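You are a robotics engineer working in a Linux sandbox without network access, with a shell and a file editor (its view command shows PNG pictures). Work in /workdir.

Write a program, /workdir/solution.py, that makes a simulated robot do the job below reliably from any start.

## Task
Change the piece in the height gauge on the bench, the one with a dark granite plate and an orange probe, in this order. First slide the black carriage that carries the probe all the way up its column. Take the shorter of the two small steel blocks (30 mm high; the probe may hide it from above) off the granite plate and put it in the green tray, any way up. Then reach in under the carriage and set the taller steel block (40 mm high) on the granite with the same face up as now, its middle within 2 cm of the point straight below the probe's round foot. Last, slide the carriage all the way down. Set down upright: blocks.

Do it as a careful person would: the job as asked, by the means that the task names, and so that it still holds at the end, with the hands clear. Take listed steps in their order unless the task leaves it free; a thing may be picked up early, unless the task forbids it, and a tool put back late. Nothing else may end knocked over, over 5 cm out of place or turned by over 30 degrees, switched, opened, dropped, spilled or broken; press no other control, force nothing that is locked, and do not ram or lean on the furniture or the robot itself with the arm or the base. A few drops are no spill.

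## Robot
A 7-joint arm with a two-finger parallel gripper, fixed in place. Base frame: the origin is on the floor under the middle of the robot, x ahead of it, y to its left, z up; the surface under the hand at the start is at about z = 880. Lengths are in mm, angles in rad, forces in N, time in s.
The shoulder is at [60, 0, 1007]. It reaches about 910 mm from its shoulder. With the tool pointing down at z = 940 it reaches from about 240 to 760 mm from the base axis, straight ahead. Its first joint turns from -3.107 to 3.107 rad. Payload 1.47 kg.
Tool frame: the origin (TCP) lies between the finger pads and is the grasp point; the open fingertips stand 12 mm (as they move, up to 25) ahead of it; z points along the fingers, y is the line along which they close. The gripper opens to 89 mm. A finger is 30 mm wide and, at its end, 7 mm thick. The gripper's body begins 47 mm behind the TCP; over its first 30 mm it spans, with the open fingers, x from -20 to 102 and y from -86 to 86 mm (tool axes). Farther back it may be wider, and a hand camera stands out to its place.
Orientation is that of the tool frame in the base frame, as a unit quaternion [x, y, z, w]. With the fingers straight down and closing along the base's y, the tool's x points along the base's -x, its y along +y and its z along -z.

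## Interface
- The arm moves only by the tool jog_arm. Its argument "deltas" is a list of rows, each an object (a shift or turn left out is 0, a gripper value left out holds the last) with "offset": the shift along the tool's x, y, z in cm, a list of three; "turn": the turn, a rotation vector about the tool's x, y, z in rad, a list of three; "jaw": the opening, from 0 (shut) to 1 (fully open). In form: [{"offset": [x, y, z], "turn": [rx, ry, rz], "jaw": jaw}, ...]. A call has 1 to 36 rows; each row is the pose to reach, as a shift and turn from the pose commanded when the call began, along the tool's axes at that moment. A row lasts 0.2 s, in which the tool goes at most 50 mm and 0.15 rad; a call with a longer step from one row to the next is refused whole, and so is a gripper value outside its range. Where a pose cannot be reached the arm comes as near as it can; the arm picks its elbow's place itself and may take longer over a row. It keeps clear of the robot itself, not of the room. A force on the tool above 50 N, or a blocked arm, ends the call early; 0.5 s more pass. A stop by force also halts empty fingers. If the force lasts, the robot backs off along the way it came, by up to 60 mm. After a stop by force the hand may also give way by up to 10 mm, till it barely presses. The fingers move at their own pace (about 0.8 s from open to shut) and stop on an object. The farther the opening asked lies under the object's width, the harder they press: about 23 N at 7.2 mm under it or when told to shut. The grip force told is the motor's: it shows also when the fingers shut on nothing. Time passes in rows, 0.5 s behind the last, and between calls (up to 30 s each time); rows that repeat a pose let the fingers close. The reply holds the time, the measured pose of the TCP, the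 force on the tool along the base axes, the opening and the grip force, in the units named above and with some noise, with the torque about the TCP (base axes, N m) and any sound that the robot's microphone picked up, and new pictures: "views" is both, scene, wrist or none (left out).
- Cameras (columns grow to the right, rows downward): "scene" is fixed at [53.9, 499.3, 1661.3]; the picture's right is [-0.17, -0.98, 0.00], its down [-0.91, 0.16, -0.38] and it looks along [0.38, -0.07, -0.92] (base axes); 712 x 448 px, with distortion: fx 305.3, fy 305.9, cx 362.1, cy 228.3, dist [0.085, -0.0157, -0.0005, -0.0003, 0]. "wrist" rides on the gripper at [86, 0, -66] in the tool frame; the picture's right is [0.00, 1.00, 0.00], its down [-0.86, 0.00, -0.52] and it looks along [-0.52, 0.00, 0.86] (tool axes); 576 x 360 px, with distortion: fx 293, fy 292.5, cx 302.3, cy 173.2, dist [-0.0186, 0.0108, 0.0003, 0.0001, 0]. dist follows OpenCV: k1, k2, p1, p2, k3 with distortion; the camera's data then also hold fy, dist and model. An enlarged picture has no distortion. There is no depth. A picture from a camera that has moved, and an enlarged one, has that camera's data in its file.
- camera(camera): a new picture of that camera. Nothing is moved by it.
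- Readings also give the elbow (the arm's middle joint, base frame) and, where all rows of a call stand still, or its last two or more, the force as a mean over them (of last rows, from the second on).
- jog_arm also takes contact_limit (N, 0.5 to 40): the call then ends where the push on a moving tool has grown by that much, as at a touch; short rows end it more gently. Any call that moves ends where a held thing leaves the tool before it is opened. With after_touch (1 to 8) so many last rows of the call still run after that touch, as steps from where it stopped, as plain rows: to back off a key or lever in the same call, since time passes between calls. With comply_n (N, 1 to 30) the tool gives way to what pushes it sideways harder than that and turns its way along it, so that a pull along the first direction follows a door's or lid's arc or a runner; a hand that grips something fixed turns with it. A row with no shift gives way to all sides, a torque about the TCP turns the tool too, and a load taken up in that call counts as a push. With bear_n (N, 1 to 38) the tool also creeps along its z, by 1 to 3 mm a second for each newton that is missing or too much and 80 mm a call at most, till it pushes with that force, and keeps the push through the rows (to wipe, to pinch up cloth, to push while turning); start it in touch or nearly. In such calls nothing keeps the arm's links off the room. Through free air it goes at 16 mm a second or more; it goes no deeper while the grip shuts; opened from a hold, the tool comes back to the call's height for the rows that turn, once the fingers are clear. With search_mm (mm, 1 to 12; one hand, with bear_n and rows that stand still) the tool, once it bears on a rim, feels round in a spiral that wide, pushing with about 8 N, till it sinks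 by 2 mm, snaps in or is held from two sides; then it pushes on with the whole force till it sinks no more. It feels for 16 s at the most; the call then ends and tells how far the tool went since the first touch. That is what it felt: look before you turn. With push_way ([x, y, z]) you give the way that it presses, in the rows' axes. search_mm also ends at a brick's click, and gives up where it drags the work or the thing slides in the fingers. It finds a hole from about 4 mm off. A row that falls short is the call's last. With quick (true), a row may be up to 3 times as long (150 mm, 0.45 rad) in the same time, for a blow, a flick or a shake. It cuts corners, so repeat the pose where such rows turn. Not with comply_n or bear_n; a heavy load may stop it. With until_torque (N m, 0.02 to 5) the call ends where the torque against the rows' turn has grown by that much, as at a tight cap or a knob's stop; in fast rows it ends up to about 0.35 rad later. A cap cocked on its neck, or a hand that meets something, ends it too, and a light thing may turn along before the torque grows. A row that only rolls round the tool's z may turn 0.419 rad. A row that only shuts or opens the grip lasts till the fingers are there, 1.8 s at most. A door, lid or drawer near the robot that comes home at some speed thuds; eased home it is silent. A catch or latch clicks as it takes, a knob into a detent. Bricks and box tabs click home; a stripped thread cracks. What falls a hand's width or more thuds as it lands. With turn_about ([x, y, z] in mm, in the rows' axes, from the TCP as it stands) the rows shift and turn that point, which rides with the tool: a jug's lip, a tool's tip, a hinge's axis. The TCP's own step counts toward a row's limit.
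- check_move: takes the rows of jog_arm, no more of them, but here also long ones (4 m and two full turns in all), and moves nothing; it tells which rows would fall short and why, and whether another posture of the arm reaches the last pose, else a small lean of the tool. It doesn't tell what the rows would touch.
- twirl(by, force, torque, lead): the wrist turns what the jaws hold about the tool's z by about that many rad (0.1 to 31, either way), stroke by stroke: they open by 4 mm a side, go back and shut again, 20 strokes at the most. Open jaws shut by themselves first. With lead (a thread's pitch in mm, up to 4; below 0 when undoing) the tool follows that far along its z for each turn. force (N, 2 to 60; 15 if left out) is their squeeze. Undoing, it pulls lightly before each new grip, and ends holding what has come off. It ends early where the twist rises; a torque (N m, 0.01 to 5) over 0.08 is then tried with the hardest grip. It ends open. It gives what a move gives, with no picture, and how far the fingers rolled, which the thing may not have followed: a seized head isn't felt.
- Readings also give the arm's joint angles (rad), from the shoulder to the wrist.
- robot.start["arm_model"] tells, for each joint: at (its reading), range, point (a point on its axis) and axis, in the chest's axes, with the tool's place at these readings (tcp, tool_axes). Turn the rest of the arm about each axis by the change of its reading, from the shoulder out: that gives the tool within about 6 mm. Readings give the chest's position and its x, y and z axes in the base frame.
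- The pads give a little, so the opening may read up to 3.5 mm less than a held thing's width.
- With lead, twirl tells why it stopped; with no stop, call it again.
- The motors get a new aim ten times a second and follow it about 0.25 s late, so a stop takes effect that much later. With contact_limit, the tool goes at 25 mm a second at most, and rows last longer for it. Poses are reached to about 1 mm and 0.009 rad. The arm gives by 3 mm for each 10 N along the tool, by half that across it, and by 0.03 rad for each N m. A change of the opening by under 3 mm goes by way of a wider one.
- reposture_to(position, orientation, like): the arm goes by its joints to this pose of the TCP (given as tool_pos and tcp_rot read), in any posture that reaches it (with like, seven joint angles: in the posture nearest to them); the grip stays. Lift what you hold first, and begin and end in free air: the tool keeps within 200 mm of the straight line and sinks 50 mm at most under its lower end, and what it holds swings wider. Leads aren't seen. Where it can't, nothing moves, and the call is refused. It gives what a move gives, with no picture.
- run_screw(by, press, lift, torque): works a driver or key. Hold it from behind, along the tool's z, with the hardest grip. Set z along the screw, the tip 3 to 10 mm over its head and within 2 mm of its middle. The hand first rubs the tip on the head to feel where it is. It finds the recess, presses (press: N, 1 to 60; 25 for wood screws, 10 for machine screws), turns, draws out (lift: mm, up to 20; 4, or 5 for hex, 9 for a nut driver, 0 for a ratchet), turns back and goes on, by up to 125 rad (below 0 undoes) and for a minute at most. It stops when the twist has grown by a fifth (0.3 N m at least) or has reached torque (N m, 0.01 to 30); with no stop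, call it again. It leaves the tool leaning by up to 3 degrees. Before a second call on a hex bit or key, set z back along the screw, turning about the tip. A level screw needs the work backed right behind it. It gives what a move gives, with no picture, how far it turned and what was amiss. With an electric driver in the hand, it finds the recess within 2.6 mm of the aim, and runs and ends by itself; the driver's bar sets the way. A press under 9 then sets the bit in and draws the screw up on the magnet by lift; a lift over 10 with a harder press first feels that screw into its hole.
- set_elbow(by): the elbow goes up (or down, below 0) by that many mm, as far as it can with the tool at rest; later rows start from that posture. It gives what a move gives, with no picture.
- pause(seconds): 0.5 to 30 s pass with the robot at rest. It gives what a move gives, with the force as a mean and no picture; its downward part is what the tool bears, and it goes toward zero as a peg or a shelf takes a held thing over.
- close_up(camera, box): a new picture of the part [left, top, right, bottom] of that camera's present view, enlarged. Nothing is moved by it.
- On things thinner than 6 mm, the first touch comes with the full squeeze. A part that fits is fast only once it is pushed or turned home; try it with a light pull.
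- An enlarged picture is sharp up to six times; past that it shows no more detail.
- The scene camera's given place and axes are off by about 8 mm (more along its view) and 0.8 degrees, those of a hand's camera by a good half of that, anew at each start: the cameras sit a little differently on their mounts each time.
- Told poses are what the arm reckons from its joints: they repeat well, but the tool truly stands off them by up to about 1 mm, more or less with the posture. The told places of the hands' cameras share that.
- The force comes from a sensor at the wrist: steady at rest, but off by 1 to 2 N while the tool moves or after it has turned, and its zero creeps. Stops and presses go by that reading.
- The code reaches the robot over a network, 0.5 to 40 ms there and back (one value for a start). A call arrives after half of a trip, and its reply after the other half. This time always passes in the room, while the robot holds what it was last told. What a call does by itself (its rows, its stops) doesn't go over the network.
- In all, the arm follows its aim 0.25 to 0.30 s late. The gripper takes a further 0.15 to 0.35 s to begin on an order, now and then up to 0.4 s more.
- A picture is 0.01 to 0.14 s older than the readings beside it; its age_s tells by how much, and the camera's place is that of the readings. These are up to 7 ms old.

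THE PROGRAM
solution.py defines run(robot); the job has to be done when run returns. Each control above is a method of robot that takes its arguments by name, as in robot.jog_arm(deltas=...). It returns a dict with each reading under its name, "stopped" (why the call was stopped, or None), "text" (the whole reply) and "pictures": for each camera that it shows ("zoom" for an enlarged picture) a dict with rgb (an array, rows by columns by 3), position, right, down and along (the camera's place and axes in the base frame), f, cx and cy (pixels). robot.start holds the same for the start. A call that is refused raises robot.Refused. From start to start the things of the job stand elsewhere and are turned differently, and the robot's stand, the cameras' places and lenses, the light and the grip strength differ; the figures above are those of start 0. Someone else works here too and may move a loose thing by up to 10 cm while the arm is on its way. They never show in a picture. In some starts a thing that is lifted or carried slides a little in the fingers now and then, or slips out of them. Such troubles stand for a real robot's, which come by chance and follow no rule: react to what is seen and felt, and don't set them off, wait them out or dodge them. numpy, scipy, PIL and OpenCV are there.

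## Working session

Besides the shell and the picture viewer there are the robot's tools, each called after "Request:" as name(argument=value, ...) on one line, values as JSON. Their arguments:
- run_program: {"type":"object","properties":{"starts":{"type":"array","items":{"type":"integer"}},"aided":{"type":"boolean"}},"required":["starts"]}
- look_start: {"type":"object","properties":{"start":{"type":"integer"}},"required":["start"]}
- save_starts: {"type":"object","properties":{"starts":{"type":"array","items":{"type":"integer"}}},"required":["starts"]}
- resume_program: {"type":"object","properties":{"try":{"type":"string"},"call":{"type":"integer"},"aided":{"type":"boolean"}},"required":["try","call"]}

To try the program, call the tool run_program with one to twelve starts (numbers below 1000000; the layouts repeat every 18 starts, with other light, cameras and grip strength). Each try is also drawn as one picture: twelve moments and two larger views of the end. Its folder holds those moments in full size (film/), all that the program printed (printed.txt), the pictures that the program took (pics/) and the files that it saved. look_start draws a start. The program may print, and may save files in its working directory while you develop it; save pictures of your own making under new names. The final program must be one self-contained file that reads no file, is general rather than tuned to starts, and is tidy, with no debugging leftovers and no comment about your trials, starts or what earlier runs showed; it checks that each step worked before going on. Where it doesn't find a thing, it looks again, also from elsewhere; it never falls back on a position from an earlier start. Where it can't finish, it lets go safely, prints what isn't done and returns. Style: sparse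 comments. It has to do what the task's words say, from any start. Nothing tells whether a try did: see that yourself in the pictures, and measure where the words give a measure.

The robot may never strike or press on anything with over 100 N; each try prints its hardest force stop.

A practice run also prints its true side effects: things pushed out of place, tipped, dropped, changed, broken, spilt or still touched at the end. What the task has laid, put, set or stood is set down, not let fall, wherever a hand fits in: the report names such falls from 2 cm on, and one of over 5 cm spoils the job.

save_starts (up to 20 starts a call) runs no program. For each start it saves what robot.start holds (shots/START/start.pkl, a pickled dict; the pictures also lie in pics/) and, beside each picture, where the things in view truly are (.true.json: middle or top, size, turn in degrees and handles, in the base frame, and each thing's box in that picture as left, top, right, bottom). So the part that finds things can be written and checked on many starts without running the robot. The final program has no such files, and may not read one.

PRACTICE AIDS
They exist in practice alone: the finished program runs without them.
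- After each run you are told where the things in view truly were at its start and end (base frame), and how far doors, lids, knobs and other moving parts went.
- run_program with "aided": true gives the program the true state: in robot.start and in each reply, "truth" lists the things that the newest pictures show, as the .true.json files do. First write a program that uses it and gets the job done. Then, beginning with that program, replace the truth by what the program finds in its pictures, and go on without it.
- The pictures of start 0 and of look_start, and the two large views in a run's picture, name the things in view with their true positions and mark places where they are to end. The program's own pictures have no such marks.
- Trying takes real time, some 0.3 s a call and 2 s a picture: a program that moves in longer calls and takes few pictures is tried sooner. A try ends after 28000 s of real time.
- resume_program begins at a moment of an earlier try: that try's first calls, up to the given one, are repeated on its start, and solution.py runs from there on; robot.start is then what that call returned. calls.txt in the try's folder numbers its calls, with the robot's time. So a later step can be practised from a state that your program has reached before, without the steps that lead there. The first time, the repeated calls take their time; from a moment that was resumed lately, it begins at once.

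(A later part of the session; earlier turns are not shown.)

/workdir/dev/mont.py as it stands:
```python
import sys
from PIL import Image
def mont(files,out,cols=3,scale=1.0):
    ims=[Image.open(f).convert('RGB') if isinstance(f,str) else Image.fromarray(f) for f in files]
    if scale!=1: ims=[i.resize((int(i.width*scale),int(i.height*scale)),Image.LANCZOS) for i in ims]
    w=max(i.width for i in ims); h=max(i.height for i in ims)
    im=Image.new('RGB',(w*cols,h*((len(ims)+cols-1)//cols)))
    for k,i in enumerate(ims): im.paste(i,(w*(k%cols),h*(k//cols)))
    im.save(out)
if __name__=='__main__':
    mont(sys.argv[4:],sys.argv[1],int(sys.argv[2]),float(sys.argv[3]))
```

Request:
run_program(starts=[6,5,1,17], aided=true)

```text
start 6: the program ran to its end; ended at 181 s after 129 calls; force stops 0; side effects: none; picture: runs/005_start6/film.png
truly, at the start (base frame, mm): probe carriage middle [526.0, -664.0, 1107.0], slid to 40.0 (shut 0.0, open 90.0); setting block middle [484.0, -612.0, 945.0], turned -84.0 degrees; parts tray middle [318.0, -247.0, 905.0], turned -135.0 degrees; setting block middle [52.0, -556.0, 900.0], turned -99.0 degrees; probe spot top [481.0, -622.0, 930.0], turned -135.0 degrees
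truly, at the end (base frame, mm): probe carriage middle [526.0, -664.0, 1057.0], slid to 90.0 (shut 0.0, open 90.0); setting block middle [315.0, -218.0, 899.0], turned -84.0 degrees; parts tray middle [318.0, -247.0, 905.0], turned -135.0 degrees; setting block middle [481.0, -622.0, 950.0], turned -86.0 degrees; probe spot top [481.0, -622.0, 930.0], turned -135.0 degrees; probe plunger middle [481.0, -622.0, 992.0], slid to 40.0 (shut 0.0, open 60.0); right swing clamp of pallet twenty-three middle [771.0, -561.0, 1134.0], turned to 0.0 degrees (shut 0.0, open 95.0); calibration pallet middle [639.0, -321.0, 953.0], turned -135.0 degrees; zero button middle [482.0, -857.0, 985.0], slid to -0.0 (shut 0.0, open 3.0); parts brush middle [743.0, -714.0, 897.0], turned -47.0 degrees; fixture pallet middle [867.0, -549.0, 1065.0], turned -135.0 degrees; rubber stamp middle [311.0, -834.0, 919.0], turned -135.0 degrees; cast housing middle [886.0, -568.0, 1102.0], turned -117.0 degrees
truly, parts that move: probe carriage slides from 0 (shut) to 90 (open) mm: 40 at the start, -0 to 90 on the way, 90 at the end; probe plunger slides from 0 (shut) to 60 (open) mm: -0 at the start, -0 to 40 on the way, 40 at the end; right swing clamp of pallet twenty-three turns from 0 (shut) to 95 (open) degrees: 0 at the start, 0 to 0 on the way, 0 at the end; zero button slides from 0 (shut) to 3 (open) mm: -0 at the start, -0 to -0 on the way, -0 at the end; spray bottle trigger turns from 0 (shut) to 20 (open) degrees: -0 at the start, -0 to -0 on the way, -0 at the end; left swing clamp of pallet twenty-three turns from 0 (shut) to 95 (open) degrees: 0 at the start, 0 to 0 on the way, 0 at the end

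start 5: the program ran to its end; ended at 194 s after 129 calls; force stops 0; side effects: none; picture: runs/005_start5/film.png
truly, at the start (base frame, mm): probe carriage middle [593.0, 596.0, 1107.0], slid to 40.0 (shut 0.0, open 90.0); setting block middle [532.0, 549.0, 945.0], turned 72.0 degrees; parts tray middle [177.0, 389.0, 905.0], turned -45.0 degrees; setting block middle [423.0, 129.0, 900.0], turned -46.0 degrees; probe spot top [551.0, 552.0, 930.0], turned -45.0 degrees
truly, at the end (base frame, mm): probe carriage middle [593.0, 596.0, 1057.0], slid to 90.0 (shut 0.0, open 90.0); setting block middle [167.0, 361.0, 899.0], turned 72.0 degrees; parts tray middle [177.0, 389.0, 905.0], turned -45.0 degrees; setting block middle [505.0, 538.0, 950.0], turned 18.0 degrees; probe plunger middle [551.0, 552.0, 952.0], slid to -0.0 (shut 0.0, open 60.0); right swing clamp of pallet twenty-three middle [491.0, 841.0, 1134.0], turned to 0.0 degrees (shut 0.0, open 95.0); calibration pallet middle [250.0, 710.0, 953.0], turned -45.0 degrees; zero button middle [786.0, 553.0, 985.0], slid to -0.0 (shut 0.0, open 3.0); parts brush middle [643.0, 813.0, 897.0], turned 43.0 degrees; fixture pallet middle [478.0, 938.0, 1065.0], turned -45.0 degrees; rubber stamp middle [764.0, 382.0, 919.0], turned -45.0 degrees; cast housing middle [497.0, 957.0, 1102.0], turned -27.0 degrees
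truly, parts that move: probe carriage slides from 0 (shut) to 90 (open) mm: 40 at the start, -0 to 90 on the way, 90 at the end; probe plunger slides from 0 (shut) to 60 (open) mm: -0 at the start, -0 to -0 on the way, -0 at the end; right swing clamp of pallet twenty-three turns from 0 (shut) to 95 (open) degrees: 0 at the start, 0 to 0 on the way, 0 at the end; zero button slides from 0 (shut) to 3 (open) mm: -0 at the start, -0 to -0 on the way, -0 at the end; spray bottle trigger turns from 0 (shut) to 20 (open) degrees: -0 at the start, -0 to -0 on the way, -0 at the end

start 1: the program ran to its end; ended at 183 s after 124 calls; force stops 0; side effects: none; picture: runs/005_start1/film.png
truly, at the start (base frame, mm): probe carriage middle [522.0, 596.0, 1107.0], slid to 40.0 (shut 0.0, open 90.0); setting block middle [481.0, 552.0, 945.0], turned -45.0 degrees; parts tray middle [181.0, 335.0, 905.0], turned -135.0 degrees; setting block middle [317.0, 52.0, 900.0], turned 5.0 degrees; probe spot top [481.0, 552.0, 930.0], turned -45.0 degrees
truly, at the end (base frame, mm): probe carriage middle [522.0, 596.0, 1057.0], slid to 90.0 (shut 0.0, open 90.0); setting block middle [203.0, 314.0, 899.0], turned -45.0 degrees; parts tray middle [181.0, 335.0, 905.0], turned -135.0 degrees; setting block middle [481.0, 552.0, 950.0], turned 23.0 degrees; probe spot top [481.0, 552.0, 930.0], turned -45.0 degrees; probe plunger middle [481.0, 552.0, 992.0], slid to 40.0 (shut 0.0, open 60.0); calibration pallet middle [179.0, 710.0, 953.0], turned -45.0 degrees; zero button middle [715.0, 553.0, 985.0], slid to -0.0 (shut 0.0, open 3.0); parts brush middle [572.0, 813.0, 897.0], turned 43.0 degrees; fixture pallet middle [407.0, 938.0, 1065.0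], turned -45.0 degrees; rubber stamp middle [693.0, 382.0, 919.0], turned -45.0 degrees; route card middle [562.0, 202.0, 880.0], turned -42.0 degrees
truly, parts that move: probe carriage slides from 0 (shut) to 90 (open) mm: 40 at the start, -0 to 90 on the way, 90 at the end; probe plunger slides from 0 (shut) to 60 (open) mm: -0 at the start, -0 to 40 on the way, 40 at the end; zero button slides from 0 (shut) to 3 (open) mm: -0 at the start, -0 to -0 on the way, -0 at the end; spray bottle trigger turns from 0 (shut) to 20 (open) degrees: -0 at the start, -0 to -0 on the way, -0 at the end

start 17: the program ran to its end; ended at 198 s after 134 calls; force stops 10, the hardest at 84 N; side effects: none; picture: runs/005_start17/film.png
truly, at the start (base frame, mm): probe carriage middle [452.0, 667.0, 1107.0], slid to 40.0 (shut 0.0, open 90.0); setting block middle [418.0, 636.0, 945.0], turned -176.0 degrees; parts tray middle [27.0, 447.0, 905.0], turned 47.0 degrees; setting block middle [280.0, 250.0, 900.0], turned -19.0 degrees; probe spot top [410.0, 622.0, 930.0], turned -45.0 degrees
truly, at the end (base frame, mm): probe carriage middle [452.0, 667.0, 1057.0], slid to 90.0 (shut 0.0, open 90.0); setting block middle [476.0, 612.0, 945.0], turned -174.0 degrees; parts tray middle [26.0, 457.0, 905.0], turned 47.0 degrees; setting block middle [387.0, 608.0, 954.0], turned 30.0 degrees; probe spot top [410.0, 622.0, 930.0], turned -45.0 degrees; probe plunger middle [410.0, 622.0, 952.0], slid to -0.0 (shut 0.0, open 60.0); right swing clamp of pallet twenty-three middle [349.0, 912.0, 1134.0], turned to 0.0 degrees (shut 0.0, open 95.0); calibration pallet middle [108.0, 780.0, 953.0], turned -45.0 degrees; zero button middle [644.0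, 624.0, 985.0], slid to -0.0 (shut 0.0, open 3.0); parts brush middle [502.0, 884.0, 897.0], turned 43.0 degrees; fixture pallet middle [337.0, 1009.0, 1065.0], turned -45.0 degrees; cast housing middle [355.0, 1028.0, 1102.0], turned -27.0 degrees; rubber stamp middle [622.0, 453.0, 919.0], turned -45.0 degrees
truly, parts that move: probe carriage slides from 0 (shut) to 90 (open) mm: 40 at the start, -0 to 90 on the way, 90 at the end; probe plunger slides from 0 (shut) to 60 (open) mm: -0 at the start, -0 to -0 on the way, -0 at the end; right swing clamp of pallet twenty-three turns from 0 (shut) to 95 (open) degrees: 0 at the start, 0 to 0 on the way, 0 at the end; zero button slides from 0 (shut) to 3 (open) mm: -0 at the start, -0 to -0 on the way, -0 at the end; spray bottle trigger turns from 0 (shut) to 20 (open) degrees: -0 at the start, -0 to -0 on the way, -0 at the end; left swing clamp of pallet twenty-three turns from 0 (shut) to 95 (open) degrees: 0 at the start, 0 to 0 on the way, 0 at the end
```

```bash
cd /workdir; f(){ sed -e "s/{'name': //; s/'size'[^]]*\], //; s/(None, array//; s/stopped in//; s/the force on the tool//; s/  */ /g" runs/$1/out.txt | cut -c1-170; }; f 005_start17 | sed -n '1,3p;12,26p'; echo; f 005_start5 | sed -n '13,43p' | sed 's/ q .* el/ /'; echo; grep -E "^(down|c |b )" runs/005_start{1,6}/out.txt | sed 's/ q .* el/ /' | cut -c1-110
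```

```text
L [ 165.7 515.3 1227.1] q [ 0.99 -0.09 0.47 1.54 -0.28 1.3 -0.86] el 1302.9 F [-0.7 -0.1 0.5] op 88.8 ([0.94, 0.11, 0.31]))
A [ 220.4 432.1 1290.3] q [ 0.74 -0.64 0.43 2.1 -0.17 0.72 0.51] el 1270.0 F [-1.3 -0.7 0. ] op 88.8 ([ 0.01, 0.81, -0.32]))
R [ 303.2 377.8 1226.4] q [ 0.4 -0.46 0.46 1.86 0.17 1.2 1.64] el 1290.1 F [-0.6 -1.4 0.2] op 88.8 ([-0.39, -0.16, -0.39]))
s2 [ 347.1 610.3 1057.3] q [ 0.78 0.64 0.74 1.11 -0.72 1.38 -2.03] el 1219.0 F [ 1.1 0.7 -0.2] op 88.8 ([-1.06, 1.03, 0.91]))
h 33.362099116952145 off 24.407844913684542
pre [ 422.7 533.3 1027.7] q [-0.16 1.67 2.02 1.78 -1.57 1.26 -3.07] el 1000.1 F [ 0.7 1.2 -0.1] op 88.8 (' row 16: passed its limit at 55 N (t
near [ 422.6 533.3 1027.9] q [-0.16 1.67 2.02 1.78 -1.57 1.26 -3.07] el 1001.0 F [ 0.4 1.3 -0.4] op 60.0 None
in [ 422.6 533.3 1027.9] q [-0.16 1.67 2.02 1.78 -1.57 1.26 -3.07] el 1001.0 F [0.1 0. 0. ] op 60.0 None
grip [ 422.6 533.3 1027.9] q [-0.16 1.67 2.02 1.78 -1.57 1.26 -3.07] el 1001.0 F [ 0.3 0.4 -0.1] op 0.0 None
out [ 422.6 533.3 1027.9] q [-0.16 1.67 2.02 1.78 -1.57 1.26 -3.07] el 1001.0 F [ 0.1 0.2 -0.1] op 0.0 None
out [ 422.6 533.3 1027.9] q [-0.16 1.67 2.02 1.78 -1.57 1.26 -3.07] el 1001.0 F [ 0.1 0.2 -0.2] op 0.0 None
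stage [ 405.9 531.3 1026.4] q [-0.18 1.67 2.01 1.83 -1.57 1.26 -3.06] el 1001.0 F [-0.4 -0.1 -0.4] op 0.0 row 3: the arm was blocked (forearm on something outside); 
'setting block', 'centre': [418.0, 636.0, 945.0], 'yaw': -176.0, 'tilt': 0, 'foot_top_z': [930.0, 960.0]}
down [ 390. 527.4 1024.5] q [-0.21 1.66 2. 1.89 -1.58 1.24 -3.04] el 1002.1 F [ 1. -0.1 0.2] op 0.0 row 20: the arm was blocked (forearm on something outside);
over [ 392.1 598.8 1070.8] q [ 0.34 1.04 1.64 1.17 -1.31 1.53 0.32] el 1159.0 F [ -2.6 -10.3 1.4] op 88.8 (' row 6: passed its limit at 60 N (th
'setting block', 'centre': [418.0, 636.0, 945.0], 'yaw': -176.0, 'tilt': 0, 'foot_top_z': [930.0, 960.0]}
down [ 371. 624.5 1050.7] q [ 0.71 1. 1.35 0.81 -1.26 1.68 0.97] el 1154.9 F [0. 0.2 0.1] op 54.7 row 3: changed by as much as was aske
grip [ 370.9 624.5 1050.7] q [ 0.71 1. 1.35 0.8 -1.26 1.68 0.97] el 1155.0 F [0.1 0.3 0.1] op 0.0 None

h 22.68321029563608 off 14
pre [ 504.1 459.4 1032.6]  1286.9 F [0. 0.1 0.3] op 88.9 ([-0.55, -0.3 , 0.5 ]))
near [513.8 493. 976.8]  1267.8 F [-0.6 0.4 -0.1] op 60.1 None
in [527.9 536. 962.6]  1244.1 F [ 0. -0.4 0.3] op 60.1 None
grip [527.7 536. 962.4]  1243.7 F [-0.1 -0.3 0.6] op 29.9 None
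out [524.6 525.8 964.1]  1249.9 F [-0.3 0. -2.2] op 29.9 None
out [513.4 487.5 969.5]  1268.0 F [ 0.1 -0.6 -2.2] op 29.9 None
stage [447.4 440. 968.5]  1294.9 F [-0.1 -0.2 -1.8] op 29.9 None
'setting block', 'centre': [451.0, 453.0, 951.0], 'yaw': 72.0, 'tilt': 0, 'foot_top_z': [936.0, 966.0]}
down [447.5 439.8 962.3]  1293.9 F [-0.1 -0.2 -1.7] op 29.9 row 10: changed by as much as was ask
over [ 459.9 481.4 1096.1]  1192.0 F [ 0.4 0.5 -0.3] op 88.4 ([-0.37, -0.13, 0.1 ]))
'setting block', 'centre': [451.0, 453.0, 945.0], 'yaw': 72.0, 'tilt': 0, 'foot_top_z': [930.0, 960.0]}
down [450.2 454. 959.1]  1248.0 F [ 0.2 0.1 -0.2] op 54.3 None
grip [450.7 453.6 959.3]  1248.9 F [-0.2 0.5 -0.1] op 29.9 None
up [450.5 453.3 973.1]  1248.9 F [-0.5 -0.1 -2.3] op 29.9 None
'setting block', 'centre': [450.0, 453.0, 959.0], 'yaw': 72.0, 'tilt': 0, 'foot_top_z': [944.0, 974.0]}
tray [167.9 361.2 972.9]  1300.0 F [-0.2 0.4 -2.4] op 29.9 ([ 0.17, 0.73, -0.1 ]))
'setting block', 'centre': [167.0, 360.0, 954.0], 'yaw': 72.0, 'tilt': 1, 'foot_top_z': [939.0, 969.0]} {'name': 'parts tray', 'centre': [177.0, 389.0, 905.0], 'size': [2
d [167.8 362. 927.2]  1301.9 F [-0.4 -0.1 -2.5] op 29.9 None
d [167.8 361.4 917.9]  1303.0 F [-0.1 0.3 -2.2] op 29.9 row 10: changed by as much as was ask
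'setting block', 'centre': [167.0, 361.0, 899.0], 'yaw': 72.0, 'tilt': 0, 'foot_top_z': [884.0, 914.0]}
D [ 266. 333.9 1208.3]  1288.9 F [ 1. -0.4 0.1] op 88.4 ([ 0.24, -0.82, -0.37]))
D [ 431.6 123.6 1208.3]  1288.9 F [0.3 0.5 0. ] op 88.4 ([ 0.86, -0.57, 0.63]))
'setting block', 'centre': [423.0, 129.0, 900.0], 'yaw': -46.0, 'tilt': 0, 'foot_top_z': [880.0, 920.0]}
over [ 443.8 107.4 1040.1]  1303.0 F [-0.1 0. 0.1] op 88.4 ([-0.44, -0.52, 0.5 ]))
'setting block', 'centre': [423.0, 129.0, 900.0], 'yaw': -46.0, 'tilt': 0, 'foot_top_z': [880.0, 920.0]}
down [422.3 129.3 909. ]  1303.9 F [0.4 0.3 0. ] op 54.3 None
grip [422. 129.3 909. ]  1303.9 F [-0.8 0.5 0.1] op 29.9 None
up [422.3 129.1 972.9]  1302.9 F [ 0.1 0. -3.6] op 29.9 None
'setting block', 'centre': [423.0, 129.0, 964.0], 'yaw': -46.0, 'tilt': 0, 'foot_top_z': [944.0, 984.0]}
stage [452.7 452.5 974.7]  1247.1 F [-0.5 -2.1 8.6] op 29.9 ([ 0.59, -0.21, 1.7 ]))

runs/005_start1/out.txt:down [373.  443.5 961.7]  1302.1 F [-0.3  0.4 -1.2] op 34.8 stopped in row 10: the for
runs/005_start1/out.txt:down [382.1 453.  959.4]  1272.1 F [ 0.  -0.1 -0.2] op 54.4 None
runs/005_start1/out.txt:down [316.9  52.3 908.6]  1265.2 F [ 0.2  0.  -0.1] op 54.4 None
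runs/005_start1/out.txt:b [468.9 546.3 965.3]  1253.7 F [ 0.  -0.1 -3.4] op 30.0 None
runs/005_start1/out.txt:c [468.  546.1 962. ]  1252.9 F [ 0.3 -0.1 -1.6] op 30.0 stopped in row 8: the force o
runs/005_start6/out.txt:down [ 380.9 -509.5  962.6]  1286.1 F [ 0.   0.1 -1.8] op 29.9 stopped in row 11: the 
runs/005_start6/out.txt:down [ 382.5 -522.6  959.7]  1224.9 F [ 0.2 -0.1 -0.1] op 54.5 None
runs/005_start6/out.txt:down [  51.3 -555.5  908.1]  1261.1 F [ 0.3  0.7 -0.2] op 54.5 None
runs/005_start6/out.txt:b [ 480.6 -607.2  965.8]  1192.0 F [ 0.2  0.2 -3.1] op 29.9 None
runs/005_start6/out.txt:c [ 479.3 -608.   961.5]  1190.0 F [ 0.1  0.  -1.5] op 29.9 stopped in row 9: the forc
```

```bash
cd /workdir; f(){ sed -e "s/{'name': //; s/'size'[^]]*\], //; s/(None, array//; s/stopped in//; s/the force on the tool//; s/  */ /g" runs/$1/out.txt | cut -c1-200; }; f 005_start5 | sed -n '43,54p' | sed 's/ q .* el/ /'; echo;  f 005_start17 | sed -n '27,54p' | sed 's/ q .* el/ /' | cut -c1-150; cd dev; python3 - <<'EOF'
import pickle,cv2
from mont import mont
ims=[]
for r in ('005_start6','005_start5','005_start17'):
    L=pickle.load(open(f'../runs/{r}/log.pkl','rb'))
    for n in 'L A R D1 overtray'.split():
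        ims.append([l for l in L if l[0]==n][0][1]['rgb'])
mont(ims,'../pics/t.png',5,.62)
EOF
```

```text
stage [452.7 452.5 974.7]  1247.1 F [-0.5 -2.1 8.6] op 29.9 ([ 0.59, -0.21, 1.7 ]))
d [452.7 452.3 974.6]  1248.0 F [ 0.9 -1. 0.8] op 29.9 row 4: changed by as much as was aske
pre [ 401. 436.2 1047.1]  1303.1 F [-0.2 -0.3 0.1] op 88.4 ([-0.5 , -0.07, 0.51]))
in [440.5 449.1 962.2]  1291.0 F [0. 0.1 0. ] op 54.3 None
grip [440.4 449. 962.2]  1291.0 F [-0.3 0.7 0.2] op 29.9 None
a [495.1 532.9 970.2]  1249.0 F [ 1.1 -0.4 1.7] op 29.9 None
b [498.4 535.7 970. ]  1246.8 F [1.3 1.9 2.3] op 29.9 row 3: changed by as much as was aske
c [498.5 535.6 970. ]  1246.8 F [0.4 0.4 2.7] op 29.9 row 3: changed by as much as was aske
back [490.4 532.6 976.3]  1252.9 F [ 0. -0.2 0.2] op 54.9 None
'setting block', 'centre': [505.0, 538.0, 950.0], 'yaw': 18.0, 'tilt': 0, 'foot_top_z': [930.0, 970.0]}
hpre0 [ 434.9 546.7 1197.7]  1297.1 F [0.7 0.1 0. ] op 88.9 ([0.09, 0.59, 0.01]))
hin [ 547.5 658.5 1154.7]  1199.9 F [ 0. -0.5 0. ] op 49.7 None

up [371.9 626.1 981.3]  1144.1 F [1.2 3. 8.8] op 0.0 None
'setting block', 'centre': [476.0, 612.0, 945.0], 'yaw': -174.0, 'tilt': 0, 'foot_top_z': [930.0, 960.0]}
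tray [ -3.3 444.7 972.6]  1217.9 F [ 0. 0.3 -0.1] op 0.0 (' row 3: passed its limit at 67 N (th
'setting block', 'centre': [476.0, 612.0, 945.0], 'yaw': -174.0, 'tilt': 0, 'foot_top_z': [930.0, 960.0]} {'name': 'parts tray', 'centre': [27.0, 447.
d [ -2.9 445. 927.5]  1209.9 F [0.1 0. 0.2] op 0.0 None
d [ -2.9 445.3 908.3]  1209.1 F [0.1 0.2 0.3] op 0.0 row 16: changed by as much as was ask
'setting block', 'centre': [476.0, 612.0, 945.0], 'yaw': -174.0, 'tilt': 0, 'foot_top_z': [930.0, 960.0]}
D [ 189.5 369.4 1208.7]  1175.0 F [ 0. 0.2 -0.3] op 88.8 ([0.17, 1.05, 0.03]))
D [ 397.2 200.2 1209.1]  1142.2 F [-0.4 0. -0.2] op 88.8 ([-0.04, 0.48, 0.53]))
'setting block', 'centre': [280.0, 250.0, 900.0], 'yaw': -19.0, 'tilt': 0, 'foot_top_z': [880.0, 920.0]}
over [ 308.9 240.3 1039.6]  1111.1 F [-0.1 0.3 -0.1] op 88.8 ([ 0.53, 0.07, -0.4 ]))
'setting block', 'centre': [280.0, 250.0, 900.0], 'yaw': -19.0, 'tilt': 0, 'foot_top_z': [880.0, 920.0]}
down [279.9 250. 908.9]  1052.2 F [ 0.3 0.3 -0.2] op 54.7 None
grip [279.7 250.1 909.1]  1052.2 F [ 0.1 -0.4 0.2] op 29.9 None
up [279.8 250.1 973.2]  1084.0 F [ 0.3 -0.1 -3.3] op 29.9 None
'setting block', 'centre': [280.0, 250.0, 964.0], 'yaw': -19.0, 'tilt': 0, 'foot_top_z': [944.0, 984.0]}
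stage [310.9 522.7 973. ]  1110.0 F [ 0. -0.1 -2.9] op 29.9 ([ 0.49, 0.39, -0.9 ]))
d [311. 522.4 958.6]  1105.9 F [-0.1 0.1 -2. ] op 29.9 row 13: changed by as much as was ask
pre [ 265.1 495.7 1047.1]  1153.0 F [ 0.3 1.4 -0.2] op 88.3 ([-0.01, -0.23, 0.51]))
in [299.9 515.2 961.4]  1120.9 F [ 0. -0.2 -0.5] op 54.5 None
grip [299.5 515.4 961.8]  1120.9 F [-0.3 -0.2 0.2] op 29.9 None
a [359.5 592.5 967.7]  1110.1 F [-0.7 0. -3.4] op 29.9 None
b [379.3 604.2 966.5]  1108.0 F [-1. -1.2 -2.7] op 29.9 row 7: changed by as much as was aske
c [379.3 604.4 966.6]  1108.0 F [-1.3 -0.9 -3.1] op 29.9 row 4: changed by as much as was aske
back [355.2 589.4 977.1]  1120.9 F [ 0.2 -0.2 0.2] op 54.5 None
'setting block', 'centre': [387.0, 608.0, 954.0], 'yaw': 30.0, 'tilt': 16, 'foot_top_z': [930.0, 978.0]}
hpre0 [ 293.4 616.3 1197.7]  1158.1 F [-0.7 -0.8 0.1] op 88.3 ([-0.41, 0.19, 0.01]))
hin [ 406.5 728.8 1154.7]  1119.2 F [-0.1 -0.1 0. ] op 49.7 None
```

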